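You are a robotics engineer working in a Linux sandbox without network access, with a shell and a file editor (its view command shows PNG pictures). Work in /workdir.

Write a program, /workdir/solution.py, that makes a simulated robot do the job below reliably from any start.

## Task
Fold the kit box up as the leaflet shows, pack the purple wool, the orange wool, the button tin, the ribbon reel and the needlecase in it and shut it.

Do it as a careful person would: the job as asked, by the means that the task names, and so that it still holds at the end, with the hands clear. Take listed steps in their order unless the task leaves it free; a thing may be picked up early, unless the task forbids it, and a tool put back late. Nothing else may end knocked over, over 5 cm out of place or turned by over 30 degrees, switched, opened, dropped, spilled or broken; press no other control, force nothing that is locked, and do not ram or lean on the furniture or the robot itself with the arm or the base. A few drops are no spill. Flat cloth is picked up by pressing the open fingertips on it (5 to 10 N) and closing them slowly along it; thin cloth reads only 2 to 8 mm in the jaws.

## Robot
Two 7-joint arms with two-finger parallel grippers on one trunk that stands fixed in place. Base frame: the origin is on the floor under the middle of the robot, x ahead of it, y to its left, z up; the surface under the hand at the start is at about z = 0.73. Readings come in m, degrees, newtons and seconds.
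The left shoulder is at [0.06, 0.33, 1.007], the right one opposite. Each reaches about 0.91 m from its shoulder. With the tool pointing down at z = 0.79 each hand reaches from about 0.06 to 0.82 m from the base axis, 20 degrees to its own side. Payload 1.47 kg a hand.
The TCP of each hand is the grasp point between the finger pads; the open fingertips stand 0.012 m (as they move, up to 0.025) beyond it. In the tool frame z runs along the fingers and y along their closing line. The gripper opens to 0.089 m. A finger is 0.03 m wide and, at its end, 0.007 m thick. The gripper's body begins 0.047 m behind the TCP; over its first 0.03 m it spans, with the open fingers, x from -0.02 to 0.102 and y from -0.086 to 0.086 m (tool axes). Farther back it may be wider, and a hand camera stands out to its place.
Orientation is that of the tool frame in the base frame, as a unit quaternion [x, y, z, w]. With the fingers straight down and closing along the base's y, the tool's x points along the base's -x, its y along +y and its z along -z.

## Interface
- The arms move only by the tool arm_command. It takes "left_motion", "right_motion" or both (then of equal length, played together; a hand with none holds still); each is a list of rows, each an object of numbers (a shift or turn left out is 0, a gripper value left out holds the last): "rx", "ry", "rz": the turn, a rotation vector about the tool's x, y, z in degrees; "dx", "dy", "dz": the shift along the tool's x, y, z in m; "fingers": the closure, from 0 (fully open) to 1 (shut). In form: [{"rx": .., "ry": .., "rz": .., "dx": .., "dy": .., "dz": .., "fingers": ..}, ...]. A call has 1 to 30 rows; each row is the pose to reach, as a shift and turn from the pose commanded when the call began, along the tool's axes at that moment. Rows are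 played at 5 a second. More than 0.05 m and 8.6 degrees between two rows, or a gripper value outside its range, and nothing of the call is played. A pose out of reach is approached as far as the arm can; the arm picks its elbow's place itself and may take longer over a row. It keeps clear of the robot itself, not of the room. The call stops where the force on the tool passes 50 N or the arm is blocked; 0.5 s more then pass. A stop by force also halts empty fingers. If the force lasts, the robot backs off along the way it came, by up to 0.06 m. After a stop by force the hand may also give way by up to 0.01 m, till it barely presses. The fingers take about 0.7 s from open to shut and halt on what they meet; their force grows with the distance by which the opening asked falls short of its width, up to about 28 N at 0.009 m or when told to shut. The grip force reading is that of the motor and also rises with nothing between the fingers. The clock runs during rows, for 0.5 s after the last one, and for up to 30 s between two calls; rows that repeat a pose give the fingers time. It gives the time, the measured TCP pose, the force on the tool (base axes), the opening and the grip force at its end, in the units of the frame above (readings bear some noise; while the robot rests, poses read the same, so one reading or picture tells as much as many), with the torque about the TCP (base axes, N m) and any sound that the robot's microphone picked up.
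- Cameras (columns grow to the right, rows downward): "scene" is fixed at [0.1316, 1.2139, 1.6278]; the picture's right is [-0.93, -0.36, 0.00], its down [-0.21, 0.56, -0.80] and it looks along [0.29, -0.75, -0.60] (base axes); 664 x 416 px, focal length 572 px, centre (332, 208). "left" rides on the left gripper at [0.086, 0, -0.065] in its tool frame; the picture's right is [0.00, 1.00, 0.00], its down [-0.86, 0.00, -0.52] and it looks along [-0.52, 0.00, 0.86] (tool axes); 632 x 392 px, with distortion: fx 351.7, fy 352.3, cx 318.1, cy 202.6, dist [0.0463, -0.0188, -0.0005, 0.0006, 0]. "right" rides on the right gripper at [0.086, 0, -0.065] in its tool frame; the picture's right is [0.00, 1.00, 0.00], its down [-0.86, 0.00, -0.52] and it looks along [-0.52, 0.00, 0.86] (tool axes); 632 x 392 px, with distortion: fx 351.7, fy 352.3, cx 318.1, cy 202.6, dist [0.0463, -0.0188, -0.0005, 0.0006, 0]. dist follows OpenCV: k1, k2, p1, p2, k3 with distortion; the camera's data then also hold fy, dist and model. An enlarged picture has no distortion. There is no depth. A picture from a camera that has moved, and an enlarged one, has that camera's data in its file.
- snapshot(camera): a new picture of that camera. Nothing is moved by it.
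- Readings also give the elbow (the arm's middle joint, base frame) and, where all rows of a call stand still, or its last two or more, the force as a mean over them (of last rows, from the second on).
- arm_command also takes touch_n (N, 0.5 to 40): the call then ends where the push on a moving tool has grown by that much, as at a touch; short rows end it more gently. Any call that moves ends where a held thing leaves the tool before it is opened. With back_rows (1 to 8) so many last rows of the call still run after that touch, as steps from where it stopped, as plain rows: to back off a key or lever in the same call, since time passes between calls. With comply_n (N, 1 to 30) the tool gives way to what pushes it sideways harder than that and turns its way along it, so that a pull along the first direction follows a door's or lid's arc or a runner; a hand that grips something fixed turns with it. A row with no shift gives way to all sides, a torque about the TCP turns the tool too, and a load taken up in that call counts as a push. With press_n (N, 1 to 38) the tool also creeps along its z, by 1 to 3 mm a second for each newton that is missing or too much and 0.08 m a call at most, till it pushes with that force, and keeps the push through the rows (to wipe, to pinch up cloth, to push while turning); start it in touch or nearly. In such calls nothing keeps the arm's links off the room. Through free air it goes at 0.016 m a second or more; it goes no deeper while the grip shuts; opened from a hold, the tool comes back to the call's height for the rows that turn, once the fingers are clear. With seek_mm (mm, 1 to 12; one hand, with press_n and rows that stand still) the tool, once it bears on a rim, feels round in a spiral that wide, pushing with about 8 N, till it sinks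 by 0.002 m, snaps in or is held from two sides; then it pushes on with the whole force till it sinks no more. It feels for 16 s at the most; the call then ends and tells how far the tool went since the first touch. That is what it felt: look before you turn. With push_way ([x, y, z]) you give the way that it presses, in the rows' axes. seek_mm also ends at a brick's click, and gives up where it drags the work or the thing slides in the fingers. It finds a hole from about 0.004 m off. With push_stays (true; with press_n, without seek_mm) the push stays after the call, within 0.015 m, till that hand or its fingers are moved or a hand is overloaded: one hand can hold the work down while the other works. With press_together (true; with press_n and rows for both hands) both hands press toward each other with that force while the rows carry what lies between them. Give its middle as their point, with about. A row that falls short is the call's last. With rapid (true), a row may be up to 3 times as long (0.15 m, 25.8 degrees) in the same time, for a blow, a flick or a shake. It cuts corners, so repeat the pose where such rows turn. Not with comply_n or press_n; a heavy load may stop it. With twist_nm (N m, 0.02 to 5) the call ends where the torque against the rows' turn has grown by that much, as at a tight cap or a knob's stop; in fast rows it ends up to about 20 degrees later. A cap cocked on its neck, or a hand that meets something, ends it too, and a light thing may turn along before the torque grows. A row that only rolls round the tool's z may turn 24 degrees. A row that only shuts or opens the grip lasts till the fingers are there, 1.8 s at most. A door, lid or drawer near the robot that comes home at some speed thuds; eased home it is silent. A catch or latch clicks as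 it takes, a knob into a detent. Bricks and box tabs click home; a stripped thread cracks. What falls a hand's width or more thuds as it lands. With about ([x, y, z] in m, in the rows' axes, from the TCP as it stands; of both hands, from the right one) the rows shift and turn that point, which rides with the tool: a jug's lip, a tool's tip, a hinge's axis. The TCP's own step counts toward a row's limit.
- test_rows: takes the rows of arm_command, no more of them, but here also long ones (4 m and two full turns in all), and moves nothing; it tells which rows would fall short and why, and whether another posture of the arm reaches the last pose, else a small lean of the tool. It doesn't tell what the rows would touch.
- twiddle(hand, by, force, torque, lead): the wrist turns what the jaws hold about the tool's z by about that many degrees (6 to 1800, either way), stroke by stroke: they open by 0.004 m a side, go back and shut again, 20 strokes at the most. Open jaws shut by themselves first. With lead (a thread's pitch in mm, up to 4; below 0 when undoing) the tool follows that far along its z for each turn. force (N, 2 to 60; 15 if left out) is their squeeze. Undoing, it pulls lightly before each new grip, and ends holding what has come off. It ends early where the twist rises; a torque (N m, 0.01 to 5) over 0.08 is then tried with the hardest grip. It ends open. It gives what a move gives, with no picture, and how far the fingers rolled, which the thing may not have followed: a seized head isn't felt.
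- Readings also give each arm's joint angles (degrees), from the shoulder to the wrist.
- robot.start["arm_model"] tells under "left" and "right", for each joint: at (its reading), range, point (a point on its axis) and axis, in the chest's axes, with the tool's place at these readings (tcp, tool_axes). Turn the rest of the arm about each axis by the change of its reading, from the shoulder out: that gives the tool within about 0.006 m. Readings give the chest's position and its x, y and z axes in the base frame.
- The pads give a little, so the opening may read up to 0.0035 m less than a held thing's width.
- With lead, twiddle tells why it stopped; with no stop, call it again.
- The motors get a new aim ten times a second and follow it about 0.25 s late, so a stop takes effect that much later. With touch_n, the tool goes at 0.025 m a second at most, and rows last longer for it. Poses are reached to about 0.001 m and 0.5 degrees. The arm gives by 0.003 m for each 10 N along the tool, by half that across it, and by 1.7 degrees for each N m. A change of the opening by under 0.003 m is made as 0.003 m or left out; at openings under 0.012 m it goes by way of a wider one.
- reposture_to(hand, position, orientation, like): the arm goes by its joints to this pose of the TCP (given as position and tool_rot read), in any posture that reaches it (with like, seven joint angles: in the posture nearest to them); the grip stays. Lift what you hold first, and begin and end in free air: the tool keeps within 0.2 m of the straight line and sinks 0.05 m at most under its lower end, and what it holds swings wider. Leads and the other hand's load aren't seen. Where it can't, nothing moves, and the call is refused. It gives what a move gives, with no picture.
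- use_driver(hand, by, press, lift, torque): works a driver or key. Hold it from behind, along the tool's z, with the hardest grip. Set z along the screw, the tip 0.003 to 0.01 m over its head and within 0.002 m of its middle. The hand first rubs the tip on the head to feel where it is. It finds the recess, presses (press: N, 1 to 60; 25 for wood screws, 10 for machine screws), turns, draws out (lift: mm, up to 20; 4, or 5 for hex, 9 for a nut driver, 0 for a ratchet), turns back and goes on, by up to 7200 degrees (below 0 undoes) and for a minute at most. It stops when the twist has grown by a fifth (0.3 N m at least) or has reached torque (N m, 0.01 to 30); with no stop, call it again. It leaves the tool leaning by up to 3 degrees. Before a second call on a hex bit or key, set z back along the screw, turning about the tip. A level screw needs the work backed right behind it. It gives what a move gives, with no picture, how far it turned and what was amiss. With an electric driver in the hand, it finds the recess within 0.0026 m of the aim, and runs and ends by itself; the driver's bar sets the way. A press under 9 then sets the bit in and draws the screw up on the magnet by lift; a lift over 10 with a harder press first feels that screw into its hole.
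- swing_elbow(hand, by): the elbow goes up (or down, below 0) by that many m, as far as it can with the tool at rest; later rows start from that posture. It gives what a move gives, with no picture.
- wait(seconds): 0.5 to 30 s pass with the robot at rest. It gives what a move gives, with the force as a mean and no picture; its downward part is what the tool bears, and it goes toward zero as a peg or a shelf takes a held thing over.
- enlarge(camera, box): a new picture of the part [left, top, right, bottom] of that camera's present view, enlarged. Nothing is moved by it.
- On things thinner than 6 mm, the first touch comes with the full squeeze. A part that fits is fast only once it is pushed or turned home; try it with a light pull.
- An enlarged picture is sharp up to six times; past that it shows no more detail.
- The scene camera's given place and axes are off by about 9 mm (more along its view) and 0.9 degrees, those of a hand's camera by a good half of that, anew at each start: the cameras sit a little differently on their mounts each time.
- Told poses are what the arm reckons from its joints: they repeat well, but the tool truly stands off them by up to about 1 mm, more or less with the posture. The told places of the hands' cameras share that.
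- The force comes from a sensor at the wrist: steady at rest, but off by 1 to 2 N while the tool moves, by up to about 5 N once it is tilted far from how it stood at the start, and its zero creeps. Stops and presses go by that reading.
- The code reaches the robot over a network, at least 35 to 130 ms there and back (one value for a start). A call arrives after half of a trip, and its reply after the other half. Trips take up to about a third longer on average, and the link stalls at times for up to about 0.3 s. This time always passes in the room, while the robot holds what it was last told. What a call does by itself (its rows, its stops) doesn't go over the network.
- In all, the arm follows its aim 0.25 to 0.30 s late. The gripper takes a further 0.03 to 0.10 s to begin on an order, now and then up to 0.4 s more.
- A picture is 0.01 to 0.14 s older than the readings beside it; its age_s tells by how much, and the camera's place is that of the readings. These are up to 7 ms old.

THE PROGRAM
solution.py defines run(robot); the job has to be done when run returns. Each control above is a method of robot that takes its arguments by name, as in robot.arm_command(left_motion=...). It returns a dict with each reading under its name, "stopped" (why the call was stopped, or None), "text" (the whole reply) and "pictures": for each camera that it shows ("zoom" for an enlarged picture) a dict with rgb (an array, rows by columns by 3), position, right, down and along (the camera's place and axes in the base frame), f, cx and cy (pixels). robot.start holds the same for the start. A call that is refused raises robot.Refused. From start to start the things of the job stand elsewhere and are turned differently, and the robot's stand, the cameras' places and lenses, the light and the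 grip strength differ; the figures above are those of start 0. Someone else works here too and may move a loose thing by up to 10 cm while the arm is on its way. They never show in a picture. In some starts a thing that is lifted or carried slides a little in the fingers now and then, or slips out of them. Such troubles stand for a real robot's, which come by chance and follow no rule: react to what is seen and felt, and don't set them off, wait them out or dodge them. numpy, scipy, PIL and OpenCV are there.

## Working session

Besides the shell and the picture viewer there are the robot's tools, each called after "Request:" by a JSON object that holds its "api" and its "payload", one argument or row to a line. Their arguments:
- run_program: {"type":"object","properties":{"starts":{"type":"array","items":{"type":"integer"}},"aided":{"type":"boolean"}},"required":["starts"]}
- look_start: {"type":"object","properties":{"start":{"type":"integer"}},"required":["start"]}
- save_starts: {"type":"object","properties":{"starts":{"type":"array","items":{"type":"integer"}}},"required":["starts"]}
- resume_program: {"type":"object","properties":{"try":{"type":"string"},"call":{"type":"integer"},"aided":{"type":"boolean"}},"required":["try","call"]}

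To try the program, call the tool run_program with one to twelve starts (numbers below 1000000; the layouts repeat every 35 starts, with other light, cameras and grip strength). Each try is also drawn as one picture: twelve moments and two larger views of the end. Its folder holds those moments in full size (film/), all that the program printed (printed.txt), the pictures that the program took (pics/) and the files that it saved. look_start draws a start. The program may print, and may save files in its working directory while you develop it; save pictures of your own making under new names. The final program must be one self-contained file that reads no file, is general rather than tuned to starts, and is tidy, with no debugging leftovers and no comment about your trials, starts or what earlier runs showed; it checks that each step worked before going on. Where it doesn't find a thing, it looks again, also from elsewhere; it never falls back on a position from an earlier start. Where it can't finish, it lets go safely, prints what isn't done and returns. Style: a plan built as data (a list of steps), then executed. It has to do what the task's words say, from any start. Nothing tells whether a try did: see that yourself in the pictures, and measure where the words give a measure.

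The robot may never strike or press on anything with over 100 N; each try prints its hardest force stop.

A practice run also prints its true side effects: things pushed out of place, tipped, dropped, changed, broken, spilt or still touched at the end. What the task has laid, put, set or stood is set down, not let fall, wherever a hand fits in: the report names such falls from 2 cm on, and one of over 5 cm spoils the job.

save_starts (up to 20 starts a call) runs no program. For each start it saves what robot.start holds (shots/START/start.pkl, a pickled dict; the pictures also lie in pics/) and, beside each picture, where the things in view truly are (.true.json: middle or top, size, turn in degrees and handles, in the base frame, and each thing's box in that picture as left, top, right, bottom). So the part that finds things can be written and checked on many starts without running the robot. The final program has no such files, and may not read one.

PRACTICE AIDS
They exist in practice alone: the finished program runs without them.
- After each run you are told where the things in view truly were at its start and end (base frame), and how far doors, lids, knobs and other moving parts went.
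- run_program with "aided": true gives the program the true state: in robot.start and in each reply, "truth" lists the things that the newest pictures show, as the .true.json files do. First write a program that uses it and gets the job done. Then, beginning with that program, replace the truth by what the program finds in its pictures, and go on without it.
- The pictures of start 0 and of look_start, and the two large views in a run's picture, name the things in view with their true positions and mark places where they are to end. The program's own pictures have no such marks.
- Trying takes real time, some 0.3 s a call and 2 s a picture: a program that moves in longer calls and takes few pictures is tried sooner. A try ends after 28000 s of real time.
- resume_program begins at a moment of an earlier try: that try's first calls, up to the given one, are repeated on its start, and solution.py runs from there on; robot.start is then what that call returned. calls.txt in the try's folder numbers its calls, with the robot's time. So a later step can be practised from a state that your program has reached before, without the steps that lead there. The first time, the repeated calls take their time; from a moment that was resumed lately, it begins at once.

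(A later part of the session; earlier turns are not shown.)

```bash
cd /workdir && ls && cat src/1_model* src/2_vision*
```

```text
__pycache__
build.py
dev.py
e1.py
e2.py
e3.py
geo.py
last.sh
lay.py
lg.sh
lib0.py
lib1.py
lib2.py
mk.sh
mock.py
mock2.py
mont.py
pics
rect.py
runs
scan.py
shots
solution.py
src
start0
vt.py
vt2.py
x.py
"""Folds the kit box, packs the five things into it and shuts it.

Lengths are in mm and angles in degrees.  The box frame has its origin on the table under the
middle of the box's base; u runs along the front wall, v from the front wall to the lid, z up.
"""
import re
from collections import namedtuple
from contextlib import suppress

import cv2
import numpy as np
from scipy.optimize import least_squares
from scipy.spatial.transform import Rotation

TABLE = 730.0
CARD = 3.0
HANDS = ('left', 'right')
SHOULDER = {'left': np.array([60.0, 330.0, 1007.0]), 'right': np.array([60.0, -330.0, 1007.0])}
UP = np.array([0.0, 0.0, 1.0])


class Trouble(Exception):
    """A step did not work out."""


def vec(*values):
    return np.array(values, float)


def sin(angle):
    return np.sin(np.radians(angle))


def cos(angle):
    return np.cos(np.radians(angle))


def bearing(d):
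    return float(np.degrees(np.arctan2(d[1], d[0])))


def wrap(angle, span=360.0):
    return (angle + span / 2) % span - span / 2


def spin(angle):
    return Rotation.from_euler('z', angle, degrees=True)


class Frame:
    """A place and a heading on the table."""

    def __init__(self, x, y, yaw):
        self.origin, self.yaw, self.rot = vec(x, y, TABLE), float(yaw), spin(yaw)

    def out(self, local):
        return self.origin + self.rot.apply(np.array(local, float))

    def into(self, world):
        return self.rot.inv().apply(world - self.origin)

    def toward(self, other, share):
        x, y, _ = self.origin + (other.origin - self.origin) * share
        return Frame(x, y, self.yaw + (other.yaw - self.yaw) * share)

    def near(self, other, reach, turn):
        return np.linalg.norm(self.origin - other.origin) < reach and abs(wrap(self.yaw - other.yaw)) < turn


# ---------------------------------------------------------------- the box and the things

def both_sides(half):
    return half + [(-u, v) for u, v in half[::-1]]


# name: (parent, point on the crease, way out from the crease, outline on the flat blank)
PANELS = {
    'base': (None, (0, 0), (0, 0), both_sides([(96.5, -76.5), (96.5, 76.5)])),
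    'front': ('base', (0, -76.5), (0, -1), both_sides([(98, -76.5), (98, -125.7)])),
    'top': ('front', (0, -125.7), (0, -1), both_sides([(93.3, -125.7), (93.3, -132.4)])),
    'inner': ('top', (0, -132.4), (0, -1), both_sides(
        [(93.3, -132.4), (91, -179.4), (70.5, -179.4), (69.5, -182.6), (36.5, -182.6)])),
    'back': ('base', (0, 76.5), (0, 1), both_sides([(98, 76.5), (98, 125.6)])),
    'lid': ('back', (0, 125.6), (0, 1), both_sides([(92, 125.6), (92, 268.7)])),
    'flap': ('lid', (0, 268.7), (0, 1), both_sides([(86.5, 268.7), (75.5, 307.5)])),
}
SIDE = [(96.5, -73.3), (145, -73.3), (145, 73.3), (96.5, 73.3)]
WING = [(92, 130.5), (100, 132.4), (107, 137.4), (116, 147.4), (124, 159.4), (132.7, 175.4), (132.7, 244.8),
        (92, 260.8)]
EAR = {1: [(99.5, 73.3), (143.3, 73.3), (143.3, 108.7), (133, 129.2), (99.5, 129.2)],
       -1: [(99.5, -73.3), (143.3, -73.3), (143.3, -112), (133, -133.2), (99.5, -133.2)]}
for _side in (1, -1):
    PANELS['side', _side] = ('base', (96.5 * _side, 0), (_side, 0), np.multiply(SIDE, (_side, 1)))
    PANELS['wing', _side] = ('lid', (92 * _side, 222), (_side, 0), np.multiply(WING, (_side, 1)))
    for _end in (1, -1):
        PANELS['ear', _side, _end] = (('side', _side), (120 * _side, 73.3 * _end), (0, _end),
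                                      np.multiply(EAR[_end], (_side, 1)))


def layout(frame, folds):
    """For each panel the matrix that takes its points on the flat blank to the room, creases standing at folds."""
    places = {'base': np.column_stack([frame.rot.as_matrix(), frame.origin])}
    for name, (parent, crease, (a, b), _) in PANELS.items():
        if parent:
            angle, pivot = folds.get(name, 0.0), vec(*crease, CARD / 2)
            cross = np.array([[0, 0, -a], [0, 0, -b], [a, b, 0]], float)
            turn = np.eye(3) + sin(angle) * cross + (1 - cos(angle)) * cross @ cross
            places[name] = places[parent] @ np.block([[turn, (pivot - turn @ pivot)[:, None]], [vec(0, 0, 0, 1)]])
    return places


def put(place, points):
    return points @ place[:, :3].T + place[:, 3]


def face(name, height):
    corners = np.array(PANELS[name][3], float)
    return np.column_stack([corners, np.full(len(corners), height)])


def solid(name):
    return np.vstack([face(name, 0), face(name, CARD)])


# name: (length, width, height, height of what is seen from above, hue, least strength of colour, area seen)
THINGS = {
    'purple wool': (62, 42, 18, 11, 52, 0.45, 1650),
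    'orange wool': (62, 42, 18, 11, -57, 0.7, 1650),
    'button tin': (47, 47, 18, 18, None, None, None),
    'ribbon reel': (50, 50, 17, 17, 180, 0.25, 1500),
    'needlecase': (80, 22, 16, 9, 0, 0.35, 1800),
}


def footprint(name, place):
    """Points that fill a thing's outline on the table."""
    length, width = THINGS[name][:2]
    a, b = np.meshgrid(np.linspace(-1, 1, 13), np.linspace(-1, 1, 9))
    if length == width:
        a, b = a * np.sqrt(1 - b * b / 2), b * np.sqrt(1 - a * a / 2)
    return place.out(np.column_stack([a.ravel() * length / 2, b.ravel() * width / 2, 0 * a.ravel()]))


# ---------------------------------------------------------------- seeing

class Shot:
    """A hand camera's picture without distortion; mount is that camera's shift and turn off its told place."""

    def __init__(self, picture, mount):
        self.lens = np.array([[picture['f'], 0, picture['cx']],
                              [0, picture.get('fy', picture['f']), picture['cy']], [0, 0, 1]], float)
        rgb = np.asarray(picture['rgb'], np.float32)
        self.rgb = cv2.undistort(rgb, self.lens, np.array(picture.get('dist', [0] * 5), float))
        self.position = np.array(picture['position']) * 1000
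        self.axes = np.array([picture['right'], picture['down'], picture['along']], float).T
        self.mount = mount
        grey = self.rgb.mean(2)
        self.lit = cv2.erode(np.uint8(grey > 0.4 * np.median(grey)), np.ones((3, 3))).astype(np.float32)
        self.light = np.log(grey + 6)
        logs = np.log(self.rgb + 6)
        self.warmth = logs[..., 0] - logs[..., 2]
        self.cardness = self.warmth + 0.3 * self.light
        tint = logs[..., [0, 2]] - logs[..., 1:2]
        self.tint = tint - np.median(tint[self.lit > 0], 0)

    def project(self, points):
        axes = self.axes @ Rotation.from_rotvec(self.mount[3:], degrees=True).as_matrix()
        seen = (points - self.position - self.axes @ self.mount[:3]) @ axes @ self.lens.T
        return seen[..., :2] / np.maximum(seen[..., 2:], 1.0)


def sample(image, pixels):
    pixels = pixels.astype(np.float32)
    return cv2.remap(image, pixels[..., 0], pixels[..., 1], cv2.INTER_LINEAR)


def grid(middle, half, pitch, height):
    """Points of a level square; columns run along x and rows along y."""
    steps = np.arange(-half, half + pitch / 2, pitch)
    x, y = np.meshgrid(middle[0] + steps, middle[1] + steps)
    return np.stack([x, y, np.full_like(x, TABLE + height)], -1)


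def paint(shape, outlines):
    mask = np.zeros(shape, np.uint8)
    for corners in outlines:
        cv2.fillConvexPoly(mask, cv2.convexHull(np.int32(np.clip(corners, -2e4, 2e4) * 16)), 1, shift=4)
    return mask


def silhouette(shot, places):
    """For each panel: its points that lie on the box's outline in the picture, and the outline's normals there."""
    mask = paint(np.multiply(shot.lit.shape, 4),
                 [shot.project(put(places[name], solid(name))) * 4 + 1.5 for name in PANELS])
    for name in PANELS:
        points, normals = [], []
        for corners in (face(name, 0), face(name, CARD)):
            pixels = shot.project(put(places[name], corners))
            for a, b, run in zip(corners, np.roll(corners, -1, 0), np.roll(pixels, -1, 0) - pixels):
                count = int(np.linalg.norm(b - a) / 5)
                if count >= 2 and np.linalg.norm(run) > 4:
                    points += [np.linspace(a, b, count + 2)[1:-1]] * 2
                    normals += [np.tile(vec(run[1], -run[0]) * side / np.linalg.norm(run), (count, 1))
                                for side in (1, -1)]
        if points:
            points, normals = np.vstack(points), np.vstack(normals)
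            pixels = shot.project(put(places[name], points))
            covered = sample(mask, (pixels[:, None] + normals[:, None] * vec(-1, 0.6, 2, 4, 7)[:, None]) * 4 + 1.5)
            keep = (covered[:, 0] > 0) & ~covered[:, 1:].any(1)
            if keep.any():
                yield name, points[keep], pixels[keep], normals[keep]


def edges(shot, pixels, normals, reach):
    """Seeks the step from card to table along each normal; gives where it is and how high."""
    steps = np.arange(-reach - 2, reach + 2.1, 0.5)
    line = pixels[:, None] + normals[:, None] * steps[:, None]
    across = normals[:, None, ::-1] * (1, -1)
    profile = sum(sample(shot.cardness, line + k * across) for k in (-2, -1, 0, 1, 2)) / 5
    drop = cv2.filter2D(profile, -1, vec(1, 2, 2, 1.5, 0, -1.5, -2, -2, -1)[None] / 6.5)
    lit = cv2.erode(sample(shot.lit, line), np.ones((1, 9))) > 0.99
    best = np.argmax((drop * lit * (1 - 0.4 * (steps / reach) ** 2))[:, 4:-4], 1) + 4
    before, peak, after = (drop[np.arange(len(best)), best + k] for k in (-1, 0, 1))
    nudge = np.clip((after - before) / np.maximum(2 * (2 * peak - before - after), 1e-6), -1, 1)
    return pixels + normals * (steps[best] + 0.5 * nudge)[:, None], peak * lit[np.arange(len(best)), best]


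def fit(shots, frame, folds, loose=None, mounts=(), reaches=(12, 6, 3, 3)):
    """Fits the box's place to its outline in the pictures, and with it the creases in loose (name: how
    uncertain) and the given camera mounts.  Gives the place, the folds, and how much of the outline agrees
    and how much is in view."""
    loose = loose or {}
    first = 3 + len(loose)
    values = np.concatenate([frame.origin[:2], [frame.yaw], [folds.get(name, 0.0) for name in loose], *mounts])
    expected = np.concatenate([values[:first], np.zeros(6 * len(mounts))])
    spread = np.concatenate([[10, 10, 4], list(loose.values()), np.tile([4, 4, 4, 0.4, 0.4, 0.4], len(mounts))])

    def adopt(values):
        for k, mount in enumerate(mounts):
            mount[:] = values[first + 6 * k:first + 6 * k + 6]
        return Frame(*values[:3]), {**folds, **dict(zip(loose, values[3:first]))}

    def misses(values):
        places = layout(*adopt(values))
        return np.concatenate([(values - expected) / spread] + [
            ((shot.project(put(places[name], points)) - found) * normals).sum(1)
            for shot, name, points, found, normals in matches])

    for reach in reaches:
        matches, visible = [], 0
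        for shot in shots:
            parts = [(name, points, *edges(shot, pixels, normals, reach), normals)
                     for name, points, pixels, normals in silhouette(shot, layout(*adopt(values)))]
            for name, points, found, height, normals in parts:
                good = height > 0.09
                visible += np.count_nonzero(height)
                matches.append((shot, name, points[good], found[good], normals[good]))
        values = least_squares(misses, values, loss='cauchy', f_scale=reach / 5, max_nfev=15).x
    return *adopt(values), 5 * int((np.abs(misses(values)[len(values):]) < 1.2).sum()), 5 * visible


def likeliest_fold(shot, frame, folds, name, angles=range(-45, 130, 3)):
    """The angle of one crease at which the box's outline meets most edges in the picture."""
    def score(angle):
        parts = silhouette(shot, layout(frame, {**folds, name: angle}))
        heights = [edges(shot, pixels, normals, 3)[1] for _, _, pixels, normals in parts]
        return sum(np.where(h == 0, 0, np.clip(h - 0.1, -0.1, 0.1)).sum() for h in heights)
    return float(max(angles, key=score))


def search(shot, frame, folds, reach, turns):
    """The place within reach of frame, turned by one of turns, where the box's outline fits best."""
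    pitch, half, ways = 4, 400, ((1, 0), (0, 1))
    pixels = shot.project(grid(frame.origin, half + reach, pitch, 0))
    seen = cv2.erode(np.uint8(sample(shot.lit, pixels) > 0.99), np.ones((3, 3)))
    warmth = sample(cv2.blur(shot.warmth, (3, 3)), pixels)
    slopes = [np.clip(cv2.Sobel(warmth, cv2.CV_32F, *way) / 4, -0.12, 0.12) * seen for way in ways]
    eye = shot.position - frame.origin
    best = (-np.inf, frame)
    for turn in turns:
        places = layout(Frame(*frame.origin[:2], frame.yaw + turn), folds)
        solids = [put(places[name], solid(name)) - frame.origin for name in PANELS]
        cast = [eye + (points - eye) * eye[2] / np.maximum(eye[2] - points[:, 2:], 20) for points in solids]
        mask = paint((2 * half // pitch + 1,) * 2, [(points[:, :2] + half) / pitch for points in cast])
        mask = cv2.GaussianBlur(mask.astype(np.float32), (0, 0), 1.0)
        score = sum(cv2.matchTemplate(slope, cv2.Sobel(mask, cv2.CV_32F, *way), cv2.TM_CCORR)
                    for slope, way in zip(slopes, ways))
        _, top, _, at = cv2.minMaxLoc(score)
        if top > best[0]:
            best = (top, Frame(*(frame.origin[:2] + vec(*at) * pitch - reach), frame.yaw + turn))
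    return best[1]


def find_label(shot, points, pitch):
    """The tin's label: a pale disc with print on it, paler than the rim round it."""
    pixels = shot.project(points)
    light = cv2.GaussianBlur(sample(shot.light, pixels), (0, 0), 0.7 / pitch)
    seen = sample(shot.lit, pixels)

    def ring(image, radius):
        return np.array([cv2.warpAffine(image, np.array([[1, 0, -radius * cos(a) / pitch],
                                                         [0, 1, -radius * sin(a) / pitch]]), image.shape[::-1])
                         for a in range(0, 360, 20)])

    def over_label(image):
        return cv2.blur(image, (int(26 / pitch) | 1,) * 2)

    step = ring(light, 18) - np.minimum(ring(light, 22), ring(light, 25))
    score = np.percentile(step, 20, axis=0) + 0.2 * step.mean(0)
    printed = np.sqrt(np.maximum(over_label(light * light) - over_label(light) ** 2, 0))
    colour = np.linalg.norm(over_label(sample(shot.tint, pixels)), axis=2)
    score *= (ring(seen, 26).min(0) > 0.99) & (colour < 0.3) & (printed > 0.03)
    _, top, _, (column, row) = cv2.minMaxLoc(score)
    if top < 0.13:
        return None
    peak = (score > 0.75 * top) & (np.linalg.norm(points - points[row, column], axis=2) < 6)
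    return Frame(*points[peak].mean(0)[:2], 0)


def find_thing(shot, name, middle, half, floor=0.0):
    """Where a thing lies, if the picture shows it whole within half of middle; the heading is its long way."""
    length, width, _, level, hue, strength, area = THINGS[name]
    pitch = 1.0 if half < 200 else 1.5
    points = grid(middle, half, pitch, floor + level)
    if hue is None:
        return find_label(shot, points, pitch)
    pixels = shot.project(points)
    tint = sample(cv2.blur(shot.tint, (3, 3)), pixels)
    hues = np.degrees(np.arctan2(tint[..., 1], tint[..., 0]))
    mask = np.uint8((np.abs(wrap(hues - hue)) < (40 if hue == 180 else 22)) & (np.linalg.norm(tint, axis=2) > strength))
    mask = cv2.morphologyEx(mask, cv2.MORPH_CLOSE, np.ones((3, 3)))
    blobs = cv2.findContours(mask, cv2.RETR_EXTERNAL, cv2.CHAIN_APPROX_NONE)[0]
    mask = cv2.morphologyEx(cv2.drawContours(mask, blobs, -1, 1, -1), cv2.MORPH_OPEN, np.ones((5, 5)))
    blobs = [cv2.convexHull(blob) for blob in cv2.findContours(mask, cv2.RETR_EXTERNAL, cv2.CHAIN_APPROX_NONE)[0]]
    blobs = [blob for blob in blobs if 0.6 < cv2.contourArea(blob) * pitch ** 2 / area < 1.8]
    if not blobs:
        return None
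    blob = max(blobs, key=cv2.contourArea)
    rim = pixels[blob[:, 0, 1], blob[:, 0, 0]]
    if rim.min() < 3 or (rim > np.subtract(shot.lit.shape[::-1], 4)).any() or blob.min() < 1 \
            or blob.max() > len(mask) - 2:
        return None
    (column, row), (along, across), heading = cv2.minAreaRect(blob)
    if 'wool' in name:
        inside = cv2.erode(paint(mask.shape, [blob[:, 0]]), np.ones((7, 7))) > 0
        light = sample(shot.light, pixels)
        dx, dy = (cv2.Sobel(light, cv2.CV_32F, *way)[inside] for way in ((1, 0), (0, 1)))
        along, across = (np.abs(dx * cos(a) + dy * sin(a)).mean() for a in (heading, heading + 90))
    x, y = points[0, 0, :2] + vec(column, row) * pitch
    return Frame(x, y, heading if along > across else heading + 90)


def bare_table(shot, spots, radius):
    """For each spot, whether the picture shows nothing but table within radius of it."""
    disc = np.array([(r * cos(a), r * sin(a), 0) for r in (radius, radius / 2) for a in range(0, 360, 20)])
    pixels = shot.project(spots[:, None] + disc)
    plain = np.linalg.norm(sample(cv2.blur(shot.tint, (7, 7)), pixels), axis=2) < 0.17
    return (plain & (sample(shot.lit, pixels) > 0.99)).all(1)
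```

```bash
cd /workdir && cat src/3_arms*
```

```text
# ---------------------------------------------------------------- moving

Pose = namedtuple('Pose', 'position rot opening')
ROOM = Frame(0, 0, 0)
DOWN = -UP
WIDEST = 88.5
EASY_STRETCH = 630


def tool(camera, lean_u=0.0, lean_v=0.0):
    """The tool pointing down, with its camera on the side of that bearing and its top leaning toward +u and +v."""
    return Rotation.from_rotvec([-lean_v, lean_u, 0], degrees=True) * spin(camera) * Rotation.from_quat([1, 0, 0, 0])


def reaching(camera, lean):
    """The tool pointing down and out along the camera's bearing."""
    return tool(camera, -lean * cos(camera), -lean * sin(camera))


def pose(frame, point, rot, opening=0.0, way=UP, out=(0, 0)):
    """Brings the fingertips to a point: their middle, or the place that lies by out (tool x, y) toward way."""
    offset = np.sign(np.round(rot.inv().apply(vec(*way))[:2], 3)) * out
    beyond = np.sqrt(55 ** 2 - (opening / 2 - 9) ** 2) - 30
    return Pose(frame.out(point - rot.apply([*offset, beyond])), frame.rot * rot, opening)


def view(frame, spot, rot, distance, opening=WIDEST):
    """Puts the hand's camera that far from a spot, with the spot a little above the middle of its picture."""
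    eye = distance * vec(-sin(25), 0, cos(25)) + (86, 0, -65)
    return Pose(frame.out(vec(*spot, 0) - rot.apply(eye)), frame.rot * rot, opening)


def raised(start, height):
    return start._replace(position=start.position + UP * height)


def turn_between(first, second):
    return np.degrees((first.inv() * second).magnitude())


def stretch(hand, target):
    """How far the arm has to reach out to its wrist."""
    along = target.rot.apply(UP)
    wrist = target.position - 247 * along - SHOULDER[hand]
    return np.hypot(np.linalg.norm(np.cross(wrist, along)) - 76, wrist @ along)


class Arms:
    """Moves the hands through poses given in the room, and keeps the newest readings."""

    def __init__(self, robot):
        self.robot, self.reply, self.aim = robot, robot.start, {}
        self.mounts = {hand: np.zeros(6) for hand in HANDS}
        for hand in HANDS:
            self.aim[hand] = self.measured(hand)._replace(opening=min(self.opening(hand), WIDEST))

    def call(self, control, **arguments):
        try:
            return getattr(self.robot, control)(**arguments)
        except self.robot.Refused as refusal:
            raise Trouble(f'the robot refused: {refusal}') from refusal

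    def measured(self, hand):
        return Pose(vec(*self.reply[hand + '_position']) * 1000, Rotation.from_quat(self.reply[hand + '_tool_rot']),
                    self.opening(hand))

    def opening(self, hand):
        return self.reply[hand + '_opening'] * 1000

    def force(self, hand):
        return vec(*self.reply.get(hand + '_mean force', self.reply[hand + '_contact_force']))

    def sync(self, hand):
        """Takes the measured pose for the commanded one, as it is in free air and after a stop."""
        self.aim[hand] = self.measured(hand)._replace(opening=self.aim[hand].opening)

    def look(self, hand):
        return Shot(self.call('snapshot', camera=hand)['pictures'][hand], self.mounts[hand])

    def row(self, hand, target):
        start = self.aim[hand]
        shift = start.rot.inv().apply(target.position - start.position) / 1000
        turn = (start.rot.inv() * target.rot).as_rotvec(degrees=True)
        closure = max(0.0, 1 - (target.opening + 0.4) / 88.9) if target.opening > 0 else 1.0
        return dict(zip(('dx', 'dy', 'dz', 'rx', 'ry', 'rz', 'fingers'), map(float, (*shift, *turn, closure))))

    def play(self, paths, **options):
        """Plays one pose a row.  Gives whether the move ended at a touch."""
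        done, total = 0, min(map(len, paths.values()))
        while done < total:
            self.reply = self.call('arm_command', **options, **{
                hand + '_motion': [self.row(hand, target) for target in path[done:done + 30]]
                for hand, path in paths.items()})
            stopped = self.reply['stopped']
            played = re.search(r'row (\d+)', stopped or '')
            done = min(done + (int(played.group(1)) if played else 30), total)
            for hand, path in paths.items():
                self.aim[hand] = path[done - 1]
                if stopped or 'out of reach' in self.reply['text']:
                    self.sync(hand)
            if 'out of reach' in self.reply['text']:
                raise Trouble('a pose is out of reach')
            if stopped and 'left the tool' in stopped:
                self.move(**{hand: [path[done - 1]] for hand, path in paths.items()})
            elif stopped and 'touch_n' in options:
                return True
            elif stopped:
                raise Trouble(stopped)
        return False

    def move(self, step=30.0, turn=8.0, dwell=0, touch=None, **routes):
        """Takes the named hands through their lists of poses together, in rows of at most step and turn."""
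        paths = {hand: [self.aim[hand]] for hand in routes}
        for targets in zip(*routes.values()):
            legs = [(paths[hand], paths[hand][-1], target) for hand, target in zip(routes, targets)]
            count = max(int(np.ceil(need - 1e-6)) for _, a, b in legs for need in (
                1, np.linalg.norm(b.position - a.position) / step, turn_between(a.rot, b.rot) / turn,
                abs(b.opening - a.opening) / 30))
            for path, a, b in legs:
                path += [Pose(a.position + (b.position - a.position) * share,
                              a.rot * Rotation.from_rotvec((a.rot.inv() * b.rot).as_rotvec() * share),
                              a.opening + (b.opening - a.opening) * share)
                         for share in np.linspace(0, 1, count + 1)[1:]]
        return self.play({hand: path[1:] + path[-1:] * dwell for hand, path in paths.items()},
                         **({'touch_n': touch} if touch else {}))

    def go(self, hand, *route, **manner):
        return self.move(**manner, **{hand: route})

    def fingers(self, hand, opening, dwell=2):
        self.go(hand, self.aim[hand]._replace(opening=opening), dwell=dwell)

    def press(self, hand, way, force, rows, **options):
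        """Creeps along a way in the room till the hand pushes with that force.  The aim does not follow the creep."""
        push_way = self.aim[hand].rot.inv().apply(way / np.linalg.norm(way))
        self.play({hand: [self.aim[hand]] * rows}, press_n=force, push_way=push_way.tolist(), **options)

    def rise(self, hand, height):
        """Goes up till the TCP is at least that far over the table, drawing in if the arm is stretched."""
        target = raised(self.aim[hand], TABLE + height - self.aim[hand].position[2])
        if target.position[2] > self.aim[hand].position[2] + 1:
            inward = (SHOULDER[hand] - target.position) * (1, 1, 0)
            inward *= 1.2 * max(0.0, stretch(hand, target) - EASY_STRETCH) / np.linalg.norm(inward)
            self.go(hand, target._replace(position=target.position + inward), step=45, dwell=1)
            self.sync(hand)

    def swing(self, hand, target):
        """Goes to a pose by the joints, ending with the elbow up.  Where no way is found, nothing moves."""
        heading = bearing(target.position - SHOULDER[hand]) * (1 if hand == 'right' else -1)
        for height in (0, 80):
            with suppress(Trouble):
                self.reply = self.call('reposture_to', hand=hand, orientation=target.rot.as_quat().tolist(),
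                                       position=(raised(target, height).position / 1000).tolist(),
                                       like=[heading, 20, 0, 85, 0, 60, 0])
                break
        self.sync(hand)

    def travel(self, hand, target, height=130.0):
        """Goes to a pose by way of free air, at least that far over the table."""
        self.rise(hand, height)
        above = raised(target, max(0.0, TABLE + height - target.position[2]))
        if turn_between(self.aim[hand].rot, above.rot) > 50:
            self.swing(hand, above)
        self.go(hand, above, target, step=45)
```

```bash
cd /workdir && cat src/4_job*
```

```text
# ---------------------------------------------------------------- keeping track

WORK = Frame(480, 168, -4)
PARKED = {'left': pose(ROOM, (380, 420, 260), tool(0), WIDEST), 'right': pose(ROOM, (420, -200, 260), tool(0), WIDEST)}

# The hand that steadies the box: where it presses and how hard (None: it grips), and how the other one looks on.
Hold = namedtuple('Hold', 'hand spot rot force watch')
BASE_BY_RIGHT = Hold('right', (0, -50), tool(-90, 0, -25), 35, ((0, 30), 90))
BASE_BY_LEFT = Hold('left', (0, 50), tool(90, 0, 25), 30, ((0, -50), -90))
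FRONT_WALL = Hold('right', (0, -73), tool(0), None, ((0, 90), 90))
LID = Hold('right', (0, 160), tool(-90, 0, -30), 35, ((0, 200), 90))
TRAY = Hold('right', (-35, -15), tool(-90, 0, -30), 25, ((0, 110), 90))
FROM_THE_FRONT = ((0, 10), -90)


class Job:
    """The arms, and what is known of the box and the things."""

    def __init__(self, robot):
        self.arms, self.box, self.hold = Arms(robot), None, None
        self.folds, self.things = {}, {}


def other(hand):
    return 'left' if hand == 'right' else 'right'


def free_hand(job):
    """The hand that can look at the box, with the spot to look at and its camera's bearing."""
    return (other(job.hold.hand), *job.hold.watch) if job.hold else ('right', *FROM_THE_FRONT)


def clearance(job):
    """A height at which a hand passes over the box."""
    return 130 if job.folds.get('back', 0) < 10 else 230


def recognise(job, shot, folds):
    """Takes the box's place from a picture, searching round about if it was moved.  Gives whether it was seen."""
    loose = {name: 4.0 for name in folds}
    for searching in (False, True):
        guess = search(shot, job.box, folds, 140, range(-45, 46, 3)) if searching else job.box
        box, fitted, agreeing, visible = fit([shot], guess, folds, loose)
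        if agreeing > max(250, 0.45 * visible):
            job.box, job.folds = box, fitted
            return True
    return False


def look_at_box(job, *creases):
    """Measures the box's place and the given creases, from one side after another till the picture agrees."""
    hand, spot, camera = free_hand(job)
    for swing, distance in ((0, 330), (-50 if camera > 0 else 50, 380), (0, 450)):
        job.arms.travel(hand, view(job.box, spot, tool(camera + swing), distance), clearance(job))
        shot = job.arms.look(hand)
        if recognise(job, shot, job.folds):
            for name in creases:
                job.folds[name] = likeliest_fold(shot, job.box, job.folds, name)
            return
    raise Trouble('the box is not to be seen')


def require(job, least, most, *creases):
    look_at_box(job, *creases)
    for name in creases:
        if not least < job.folds[name] < most:
            raise Trouble(f'the crease {name} stands at {job.folds[name]:.0f} degrees')


def pin(job, hand, contact, force):
    """Sets the shut fingertips down on the box and leaves them pressing."""
    job.arms.travel(hand, raised(contact, 7))
    job.arms.go(hand, contact, step=2)
    job.arms.press(hand, DOWN, force, 9, push_stays=True, comply_n=1)
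    job.arms.sync(hand)
    if job.arms.force(hand)[2] < force / 2:
        raise Trouble('the box is not held down')


def unpin(job, hand):
    job.arms.sync(hand)
    job.arms.press(hand, DOWN, 1, 6, comply_n=1)
    job.arms.sync(hand)


def take_hold(job, hold):
    """Steadies the box in the given way, or leaves it free."""
    arms = job.arms
    if job.hold is hold:
        return
    if job.hold:
        hand, force, job.hold = job.hold.hand, job.hold.force, None
        if force:
            unpin(job, hand)
        else:
            arms.fingers(hand, 30)
        arms.rise(hand, 130)
    if hold:
        spot, camera = hold.watch
        arms.travel(other(hold.hand), view(job.box, spot, tool(camera), 330), clearance(job))
        if hold.force:
            pin(job, hold.hand, pose(job.box, (*hold.spot, CARD), hold.rot, 0, DOWN, (15, 6)), hold.force)
        else:
            arms.travel(hold.hand, pose(job.box, (*hold.spot, 22), hold.rot, 30))
            arms.go(hold.hand, pose(job.box, (*hold.spot, 22), hold.rot), dwell=2)
        job.hold = hold
        if not hold.force and not 7 < arms.opening(hold.hand) < 13:
            raise Trouble('the front wall is not in the grip')
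        look_at_box(job)


# ---------------------------------------------------------------- the things

TABLE_VIEWS = [view(ROOM, spot, reaching(camera, 25), distance) for spot, camera, distance in (
    ((630, -80), 80, 500), ((560, -120), 0, 520), ((520, 120), 45, 480), ((400, -100), 45, 480))]
SLOTS = {'purple wool': (-46, -26), 'orange wool': (9, -26), 'button tin': (21, 38), 'ribbon reel': (-42, 37),
         'needlecase': (56, -18.5)}
Grasp = namedtuple('Grasp', 'camera lean width')


def survey(job, names):
    """Finds the named things, from one view after another.  Gives the pictures."""
    shots, missing = [], set(names)
    for target in TABLE_VIEWS:
        job.arms.travel('right', target, clearance(job))
        shots.append(job.arms.look('right'))
        for name in list(missing):
            place = find_thing(shots[-1], name, (620, -30), 400)
            if place:
                job.things[name] = place
                missing.remove(name)
        if not missing:
            return shots
    raise Trouble(f'not found: {", ".join(missing)}')


def grip_pose(place, grasp):
    """The fingers round a thing, their lowest corner just over the table.  The grasp goes by the thing's heading."""
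    beyond = 0.22 * grasp.lean
    return pose(place, (beyond * cos(grasp.camera), beyond * sin(grasp.camera), 4 + 15 * sin(grasp.lean)),
                reaching(grasp.camera, grasp.lean), grasp.width)


def choose_grasp(name, place):
    """The plainest grasp that is in reach: upright and across the thing, if that can be."""
    length, width = THINGS[name][:2]
    outward = bearing(place.origin - SHOULDER['right']) - place.yaw
    ways = [(0, outward, width)] if length == width else [
        (abs(askew), askew, width) for askew in range(-30, 31, 10)] + [(length - 25, 90, length)]
    options = []
    for cost, camera, span in ways:
        for lean in (0, 15, 25, 35, 45, 55):
            usual = outward if lean else -10 - place.yaw
            grasp = Grasp(usual + wrap(camera - usual, 180), lean, span)
            strain = max(0.0, stretch('right', raised(grip_pose(place, grasp), 30)) - EASY_STRETCH + 8)
            options.append((cost + lean + 8 * strain, grasp))
    return min(options)[1]


def approach(job, name):
    """Brings the right hand close before a thing, measures where it lies now and gives the grasp for it."""
    for _ in range(4):
        before = job.things[name]
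        grasp = choose_grasp(name, before)
        target = grip_pose(before, grasp)
        job.arms.travel('right', Pose(target.position - target.rot.apply(UP * 110), target.rot, WIDEST), 100)
        place = find_thing(job.arms.look('right'), name, before.origin, 150)
        if not place:
            survey(job, [name])
            continue
        job.things[name] = Frame(*place.origin[:2], before.yaw + wrap(place.yaw - before.yaw, 180))
        if job.things[name].near(before, 25, 15):
            return grasp
    raise Trouble(f'the {name} is not to be seen')


def check_grip(job, name, grasp):
    if not grasp.width - 6 < job.arms.opening('right') < grasp.width + 5:
        raise Trouble(f'the {name} is not in the grip')


def pick_up(job, name, grasp):
    arms, opened = job.arms, grip_pose(job.things[name], grasp)._replace(opening=min(grasp.width + 28, WIDEST))
    arms.go('right', raised(opened, 45), raised(opened, 18), step=45)
    if arms.go('right', opened, step=4, touch=4):
        raise Trouble(f'the fingers came down on the {name}')
    arms.fingers('right', grasp.width - 10)
    check_grip(job, name, grasp)
    arms.go('right', raised(arms.aim['right'], 26))


def set_down(job, name, grasp, target, spread):
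    """Lowers the held thing till it bears, and lets go."""
    arms, closed = job.arms, target._replace(opening=job.arms.aim['right'].opening)
    check_grip(job, name, grasp)
    if not arms.go('right', raised(closed, -6), step=4, touch=3):
        raise Trouble(f'the {name} found no rest')
    arms.fingers('right', arms.opening('right') + spread)
    arms.rise('right', 130)


def in_the_way(job, points, margin=0):
    """For each point, whether a thing that lay there would be met by the box or by the hands at work on it."""
    def within(frame, half, front):
        u, v, _ = frame.into(points).T
        return (np.abs(u) < half + margin) & (front - margin < v) & (v < 360 + margin)

    if job.folds:
        zones = [(job.box, 180, -170)]
    else:
        zones = [(WORK, 235, -170), (WORK, 150, -250)]
        zones += [(frame, *zone) for frame in slide(job.box, WORK) for zone in ((195, -190), (150, -230))]
    return np.any([within(*zone) for zone in zones], 0)


def put_aside(job, name, shots):
    """Moves a thing to the nearest spot that the pictures show bare and that is out of the way and in easy reach."""
    grasp = approach(job, name)
    place, spots = job.things[name], grid((480, -120), 240, 10, 0).reshape(-1, 3)
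    distance = np.linalg.norm((spots - SHOULDER['right'])[:, :2], axis=1)
    free = np.any([bare_table(shot, spots, 42) for shot in shots], 0) & ~in_the_way(job, spots, 10)
    free &= (300 + 4 * grasp.lean < distance) & (distance < 680)
    for neighbour in set(job.things) - {name}:
        free &= np.linalg.norm(spots - job.things[neighbour].origin, axis=1) > 85
    if not free.any():
        raise Trouble(f'there is no room to put the {name} aside')
    spot = min(spots[free], key=lambda spot: np.linalg.norm(spot - place.origin))
    swing = bearing(spot - SHOULDER['right']) - bearing(place.origin - SHOULDER['right'])
    goal = Frame(*spot[:2], place.yaw + swing)
    pick_up(job, name, grasp)
    target = grip_pose(goal, grasp)._replace(opening=job.arms.aim['right'].opening)
    job.arms.go('right', raised(target, 26), raised(target, 10), step=25)
    set_down(job, name, grasp, target, 20)
    job.things[name] = Frame(*spot[:2], goal.yaw if THINGS[name][0] > THINGS[name][1] else 0)


def make_room(job):
    job.arms.travel('left', PARKED['left'])
    for _ in range(len(THINGS) + 2):
        shots = survey(job, THINGS)
        obstacles = [name for name, place in job.things.items() if in_the_way(job, place.origin[None])[0]]
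        if not obstacles:
            return
        put_aside(job, min(obstacles, key=lambda name: job.things[name].origin[1]), shots)
    raise Trouble('things still lie in the way')


def pack(job, name):
    arms = job.arms
    arms.travel('left', PARKED['left'], clearance(job))
    grasp = approach(job, name)
    if grasp.lean or grasp.width != THINGS[name][1]:
        put_aside(job, name, survey(job, [name]))
        grasp = approach(job, name)
    pick_up(job, name, grasp)

    def over_slot(height):
        return pose(job.box, (*SLOTS[name], CARD + 4 + height), tool(-90), grasp.width)._replace(opening=grasp.width - 10)

    beside = pose(job.box, (0, -150, 30), tool(-90), grasp.width - 10)
    arms.go('right', beside, raised(beside, 100), step=35, dwell=1)
    check_grip(job, name, grasp)
    if not recognise(job, arms.look('right'), job.folds):
        raise Trouble('the box is not to be seen')
    arms.go('right', over_slot(75), over_slot(55))
    set_down(job, name, grasp, over_slot(0), 6)
    arms.travel('right', view(job.box, (0, 10), tool(-90), 300))
    shot = arms.look('right')
    recognise(job, shot, job.folds)
    place = find_thing(shot, name, job.box.origin, 150, CARD)
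    if not place or (np.abs(job.box.into(place.origin)[:2]) > (75, 55)).any():
        raise Trouble(f'the {name} is not in the box')
    job.things[name] = place


# ---------------------------------------------------------------- the flat blank

# Each notch: its tip, and the outward normals of its two edges.
NOTCHES = {'right': ((-93.3, -133.2), ((0, -1), (-1, 0))), 'left': ((99.6, 129.2), ((0, 1), (0.743, -0.669)))}
# Each view: the v of the spot looked at, the camera's bearing and the lean.
FIRST_VIEWS = {'left': ((150, 0, 25), (-20, 0, 25), (64, -90, 15), (64, 90, 0))}
FULL_VIEWS = {'right': ((-50, -94, 0), (-100, 0, 25), (20, 80, 30)),
              'left': ((64, -90, 20), (190, 0, 25), (-60, 0, 25), (30, 86, 0))}


def find_blank(job):
    job.arms.travel('right', PARKED['right'])
    first = job.box.out((0, 64, 0))[:2] if job.box else (540, 240)
    for spot, camera in ((first, 0), ((600, 280), -60), ((450, 150), 0), ((560, 380), 0)):
        job.arms.travel('left', view(ROOM, spot, reaching(camera, 25), 480))
        shot = job.arms.look('left')
        guess = search(shot, Frame(*spot, 0), {}, 240, range(-180, 180, 4))
        box, _, agreeing, _ = fit([shot], guess, {})
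        if agreeing > 600:
            job.box = box
            return
    raise Trouble('the flat box is not to be seen')


def slide(start, goal):
    """The places by which the blank slides to the goal, turning about its middle."""
    middle, turn = vec(0, 64, 0), wrap(goal.yaw - start.yaw)
    shift = goal.out(middle) - start.out(middle)
    for share in np.linspace(0, 1, int(max(np.linalg.norm(shift) / 10, abs(turn) / 3)) + 2):
        yaw = start.yaw + turn * share
        yield Frame(*(start.out(middle) + shift * min(1.0, 1.5 * share) - spin(yaw).apply(middle))[:2], yaw)


def peg(frame, notch, rot, lean, slack):
    """The leaning, shut fingertips on the table in a notch of the blank, that far from both its edges."""
    apex, normals = notch
    along, across = (frame.rot.inv().apply(rot.apply(axis))[:2] for axis in ((1, 0, 0), (0, 1, 0)))
    corners = np.array([along / cos(lean) * run + across * side for side in (-7, 7)
                        for run in (CARD * cos(lean) / sin(lean), -CARD * sin(lean) / cos(lean))])
    point = np.linalg.solve(normals, normals @ apex + slack - (corners @ normals.T).min(0))
    return pose(ROOM, frame.out((*point, 0)) - ROOM.origin, rot, 0, DOWN, (15, 0))


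def cage(hand, frames, notch):
    """The poses by which a fingertip enters a notch and goes with it, pressing lightly and leaning as suits the arm."""
    def way(first, last, lean):
        rots = [reaching(camera, lean) for camera in np.linspace(first, last, len(frames))]
        return [peg(frames[0], notch, rots[0], lean, 8)] + [
            peg(frame, notch, rot, lean, -1.5) for frame, rot in zip(frames, rots)]

    def strain(way):
        stretches = [stretch(hand, target) for target in way]
        return max(0.0, max(stretches) - EASY_STRETCH + 15) + max(0.0, 330 - min(stretches))

    outward = bearing(frames[0].out((*notch[0], 0)) - SHOULDER[hand])
    choices = [(outward, outward, 35), (outward, outward, 48)] if hand == 'right' else [
        (-90, -90, 35), (-60, -75, 35), (-115, -90, 35), (-30, -60, 35), (-140, -90, 35), (0, -45, 35)]
    return min((way(*choice) for choice in choices), key=strain)


def slide_blank(job):
    """Slides the blank to the work place between two fingertips, set into opposite notches of its edge."""
    arms, frames, side, ways = job.arms, list(slide(job.box, WORK)), 1 if wrap(job.box.yaw) > -20 else -1, {}
    for hand, notch in NOTCHES.items():
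        way = cage(hand, frames, [np.multiply(part, (side, 1)) for part in notch])
        arms.travel(hand, raised(way[0], 9), 100)
        arms.go(hand, raised(way[0], -6), step=3, touch=2)
        level = min(arms.aim[hand].position[2] - way[0].position[2], 1.0)
        ways[hand] = [raised(target, level - 1.5) for target in way]
    arms.move(step=8, dwell=1, **ways)
    arms.move(step=20, **{hand: [raised(way[-1], 8), raised(way[-1], 60)] for hand, way in ways.items()})
    job.box = WORK


def square_blank(job):
    for _ in range(4):
        find_blank(job)
        if job.box.near(WORK, 12, 3):
            return
        slide_blank(job)
    raise Trouble('the blank does not lie square')


def calibrate(job, views):
    """Measures the blank from several sides, and with it how the hands' cameras sit on their mounts."""
    shots = []
    for hand in views:
        job.arms.travel(other(hand), PARKED[other(hand)])
        for v, camera, lean in views[hand]:
            job.arms.travel(hand, view(ROOM, job.box.out((0, v, 0))[:2], reaching(camera, lean), 330))
            shots.append(job.arms.look(hand))
    job.box, _, agreeing, visible = fit(shots, job.box, {}, mounts=[job.arms.mounts[hand] for hand in views])
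    if agreeing < 0.6 * visible:
        find_blank(job)
        raise Trouble('the pictures of the blank disagree')
```

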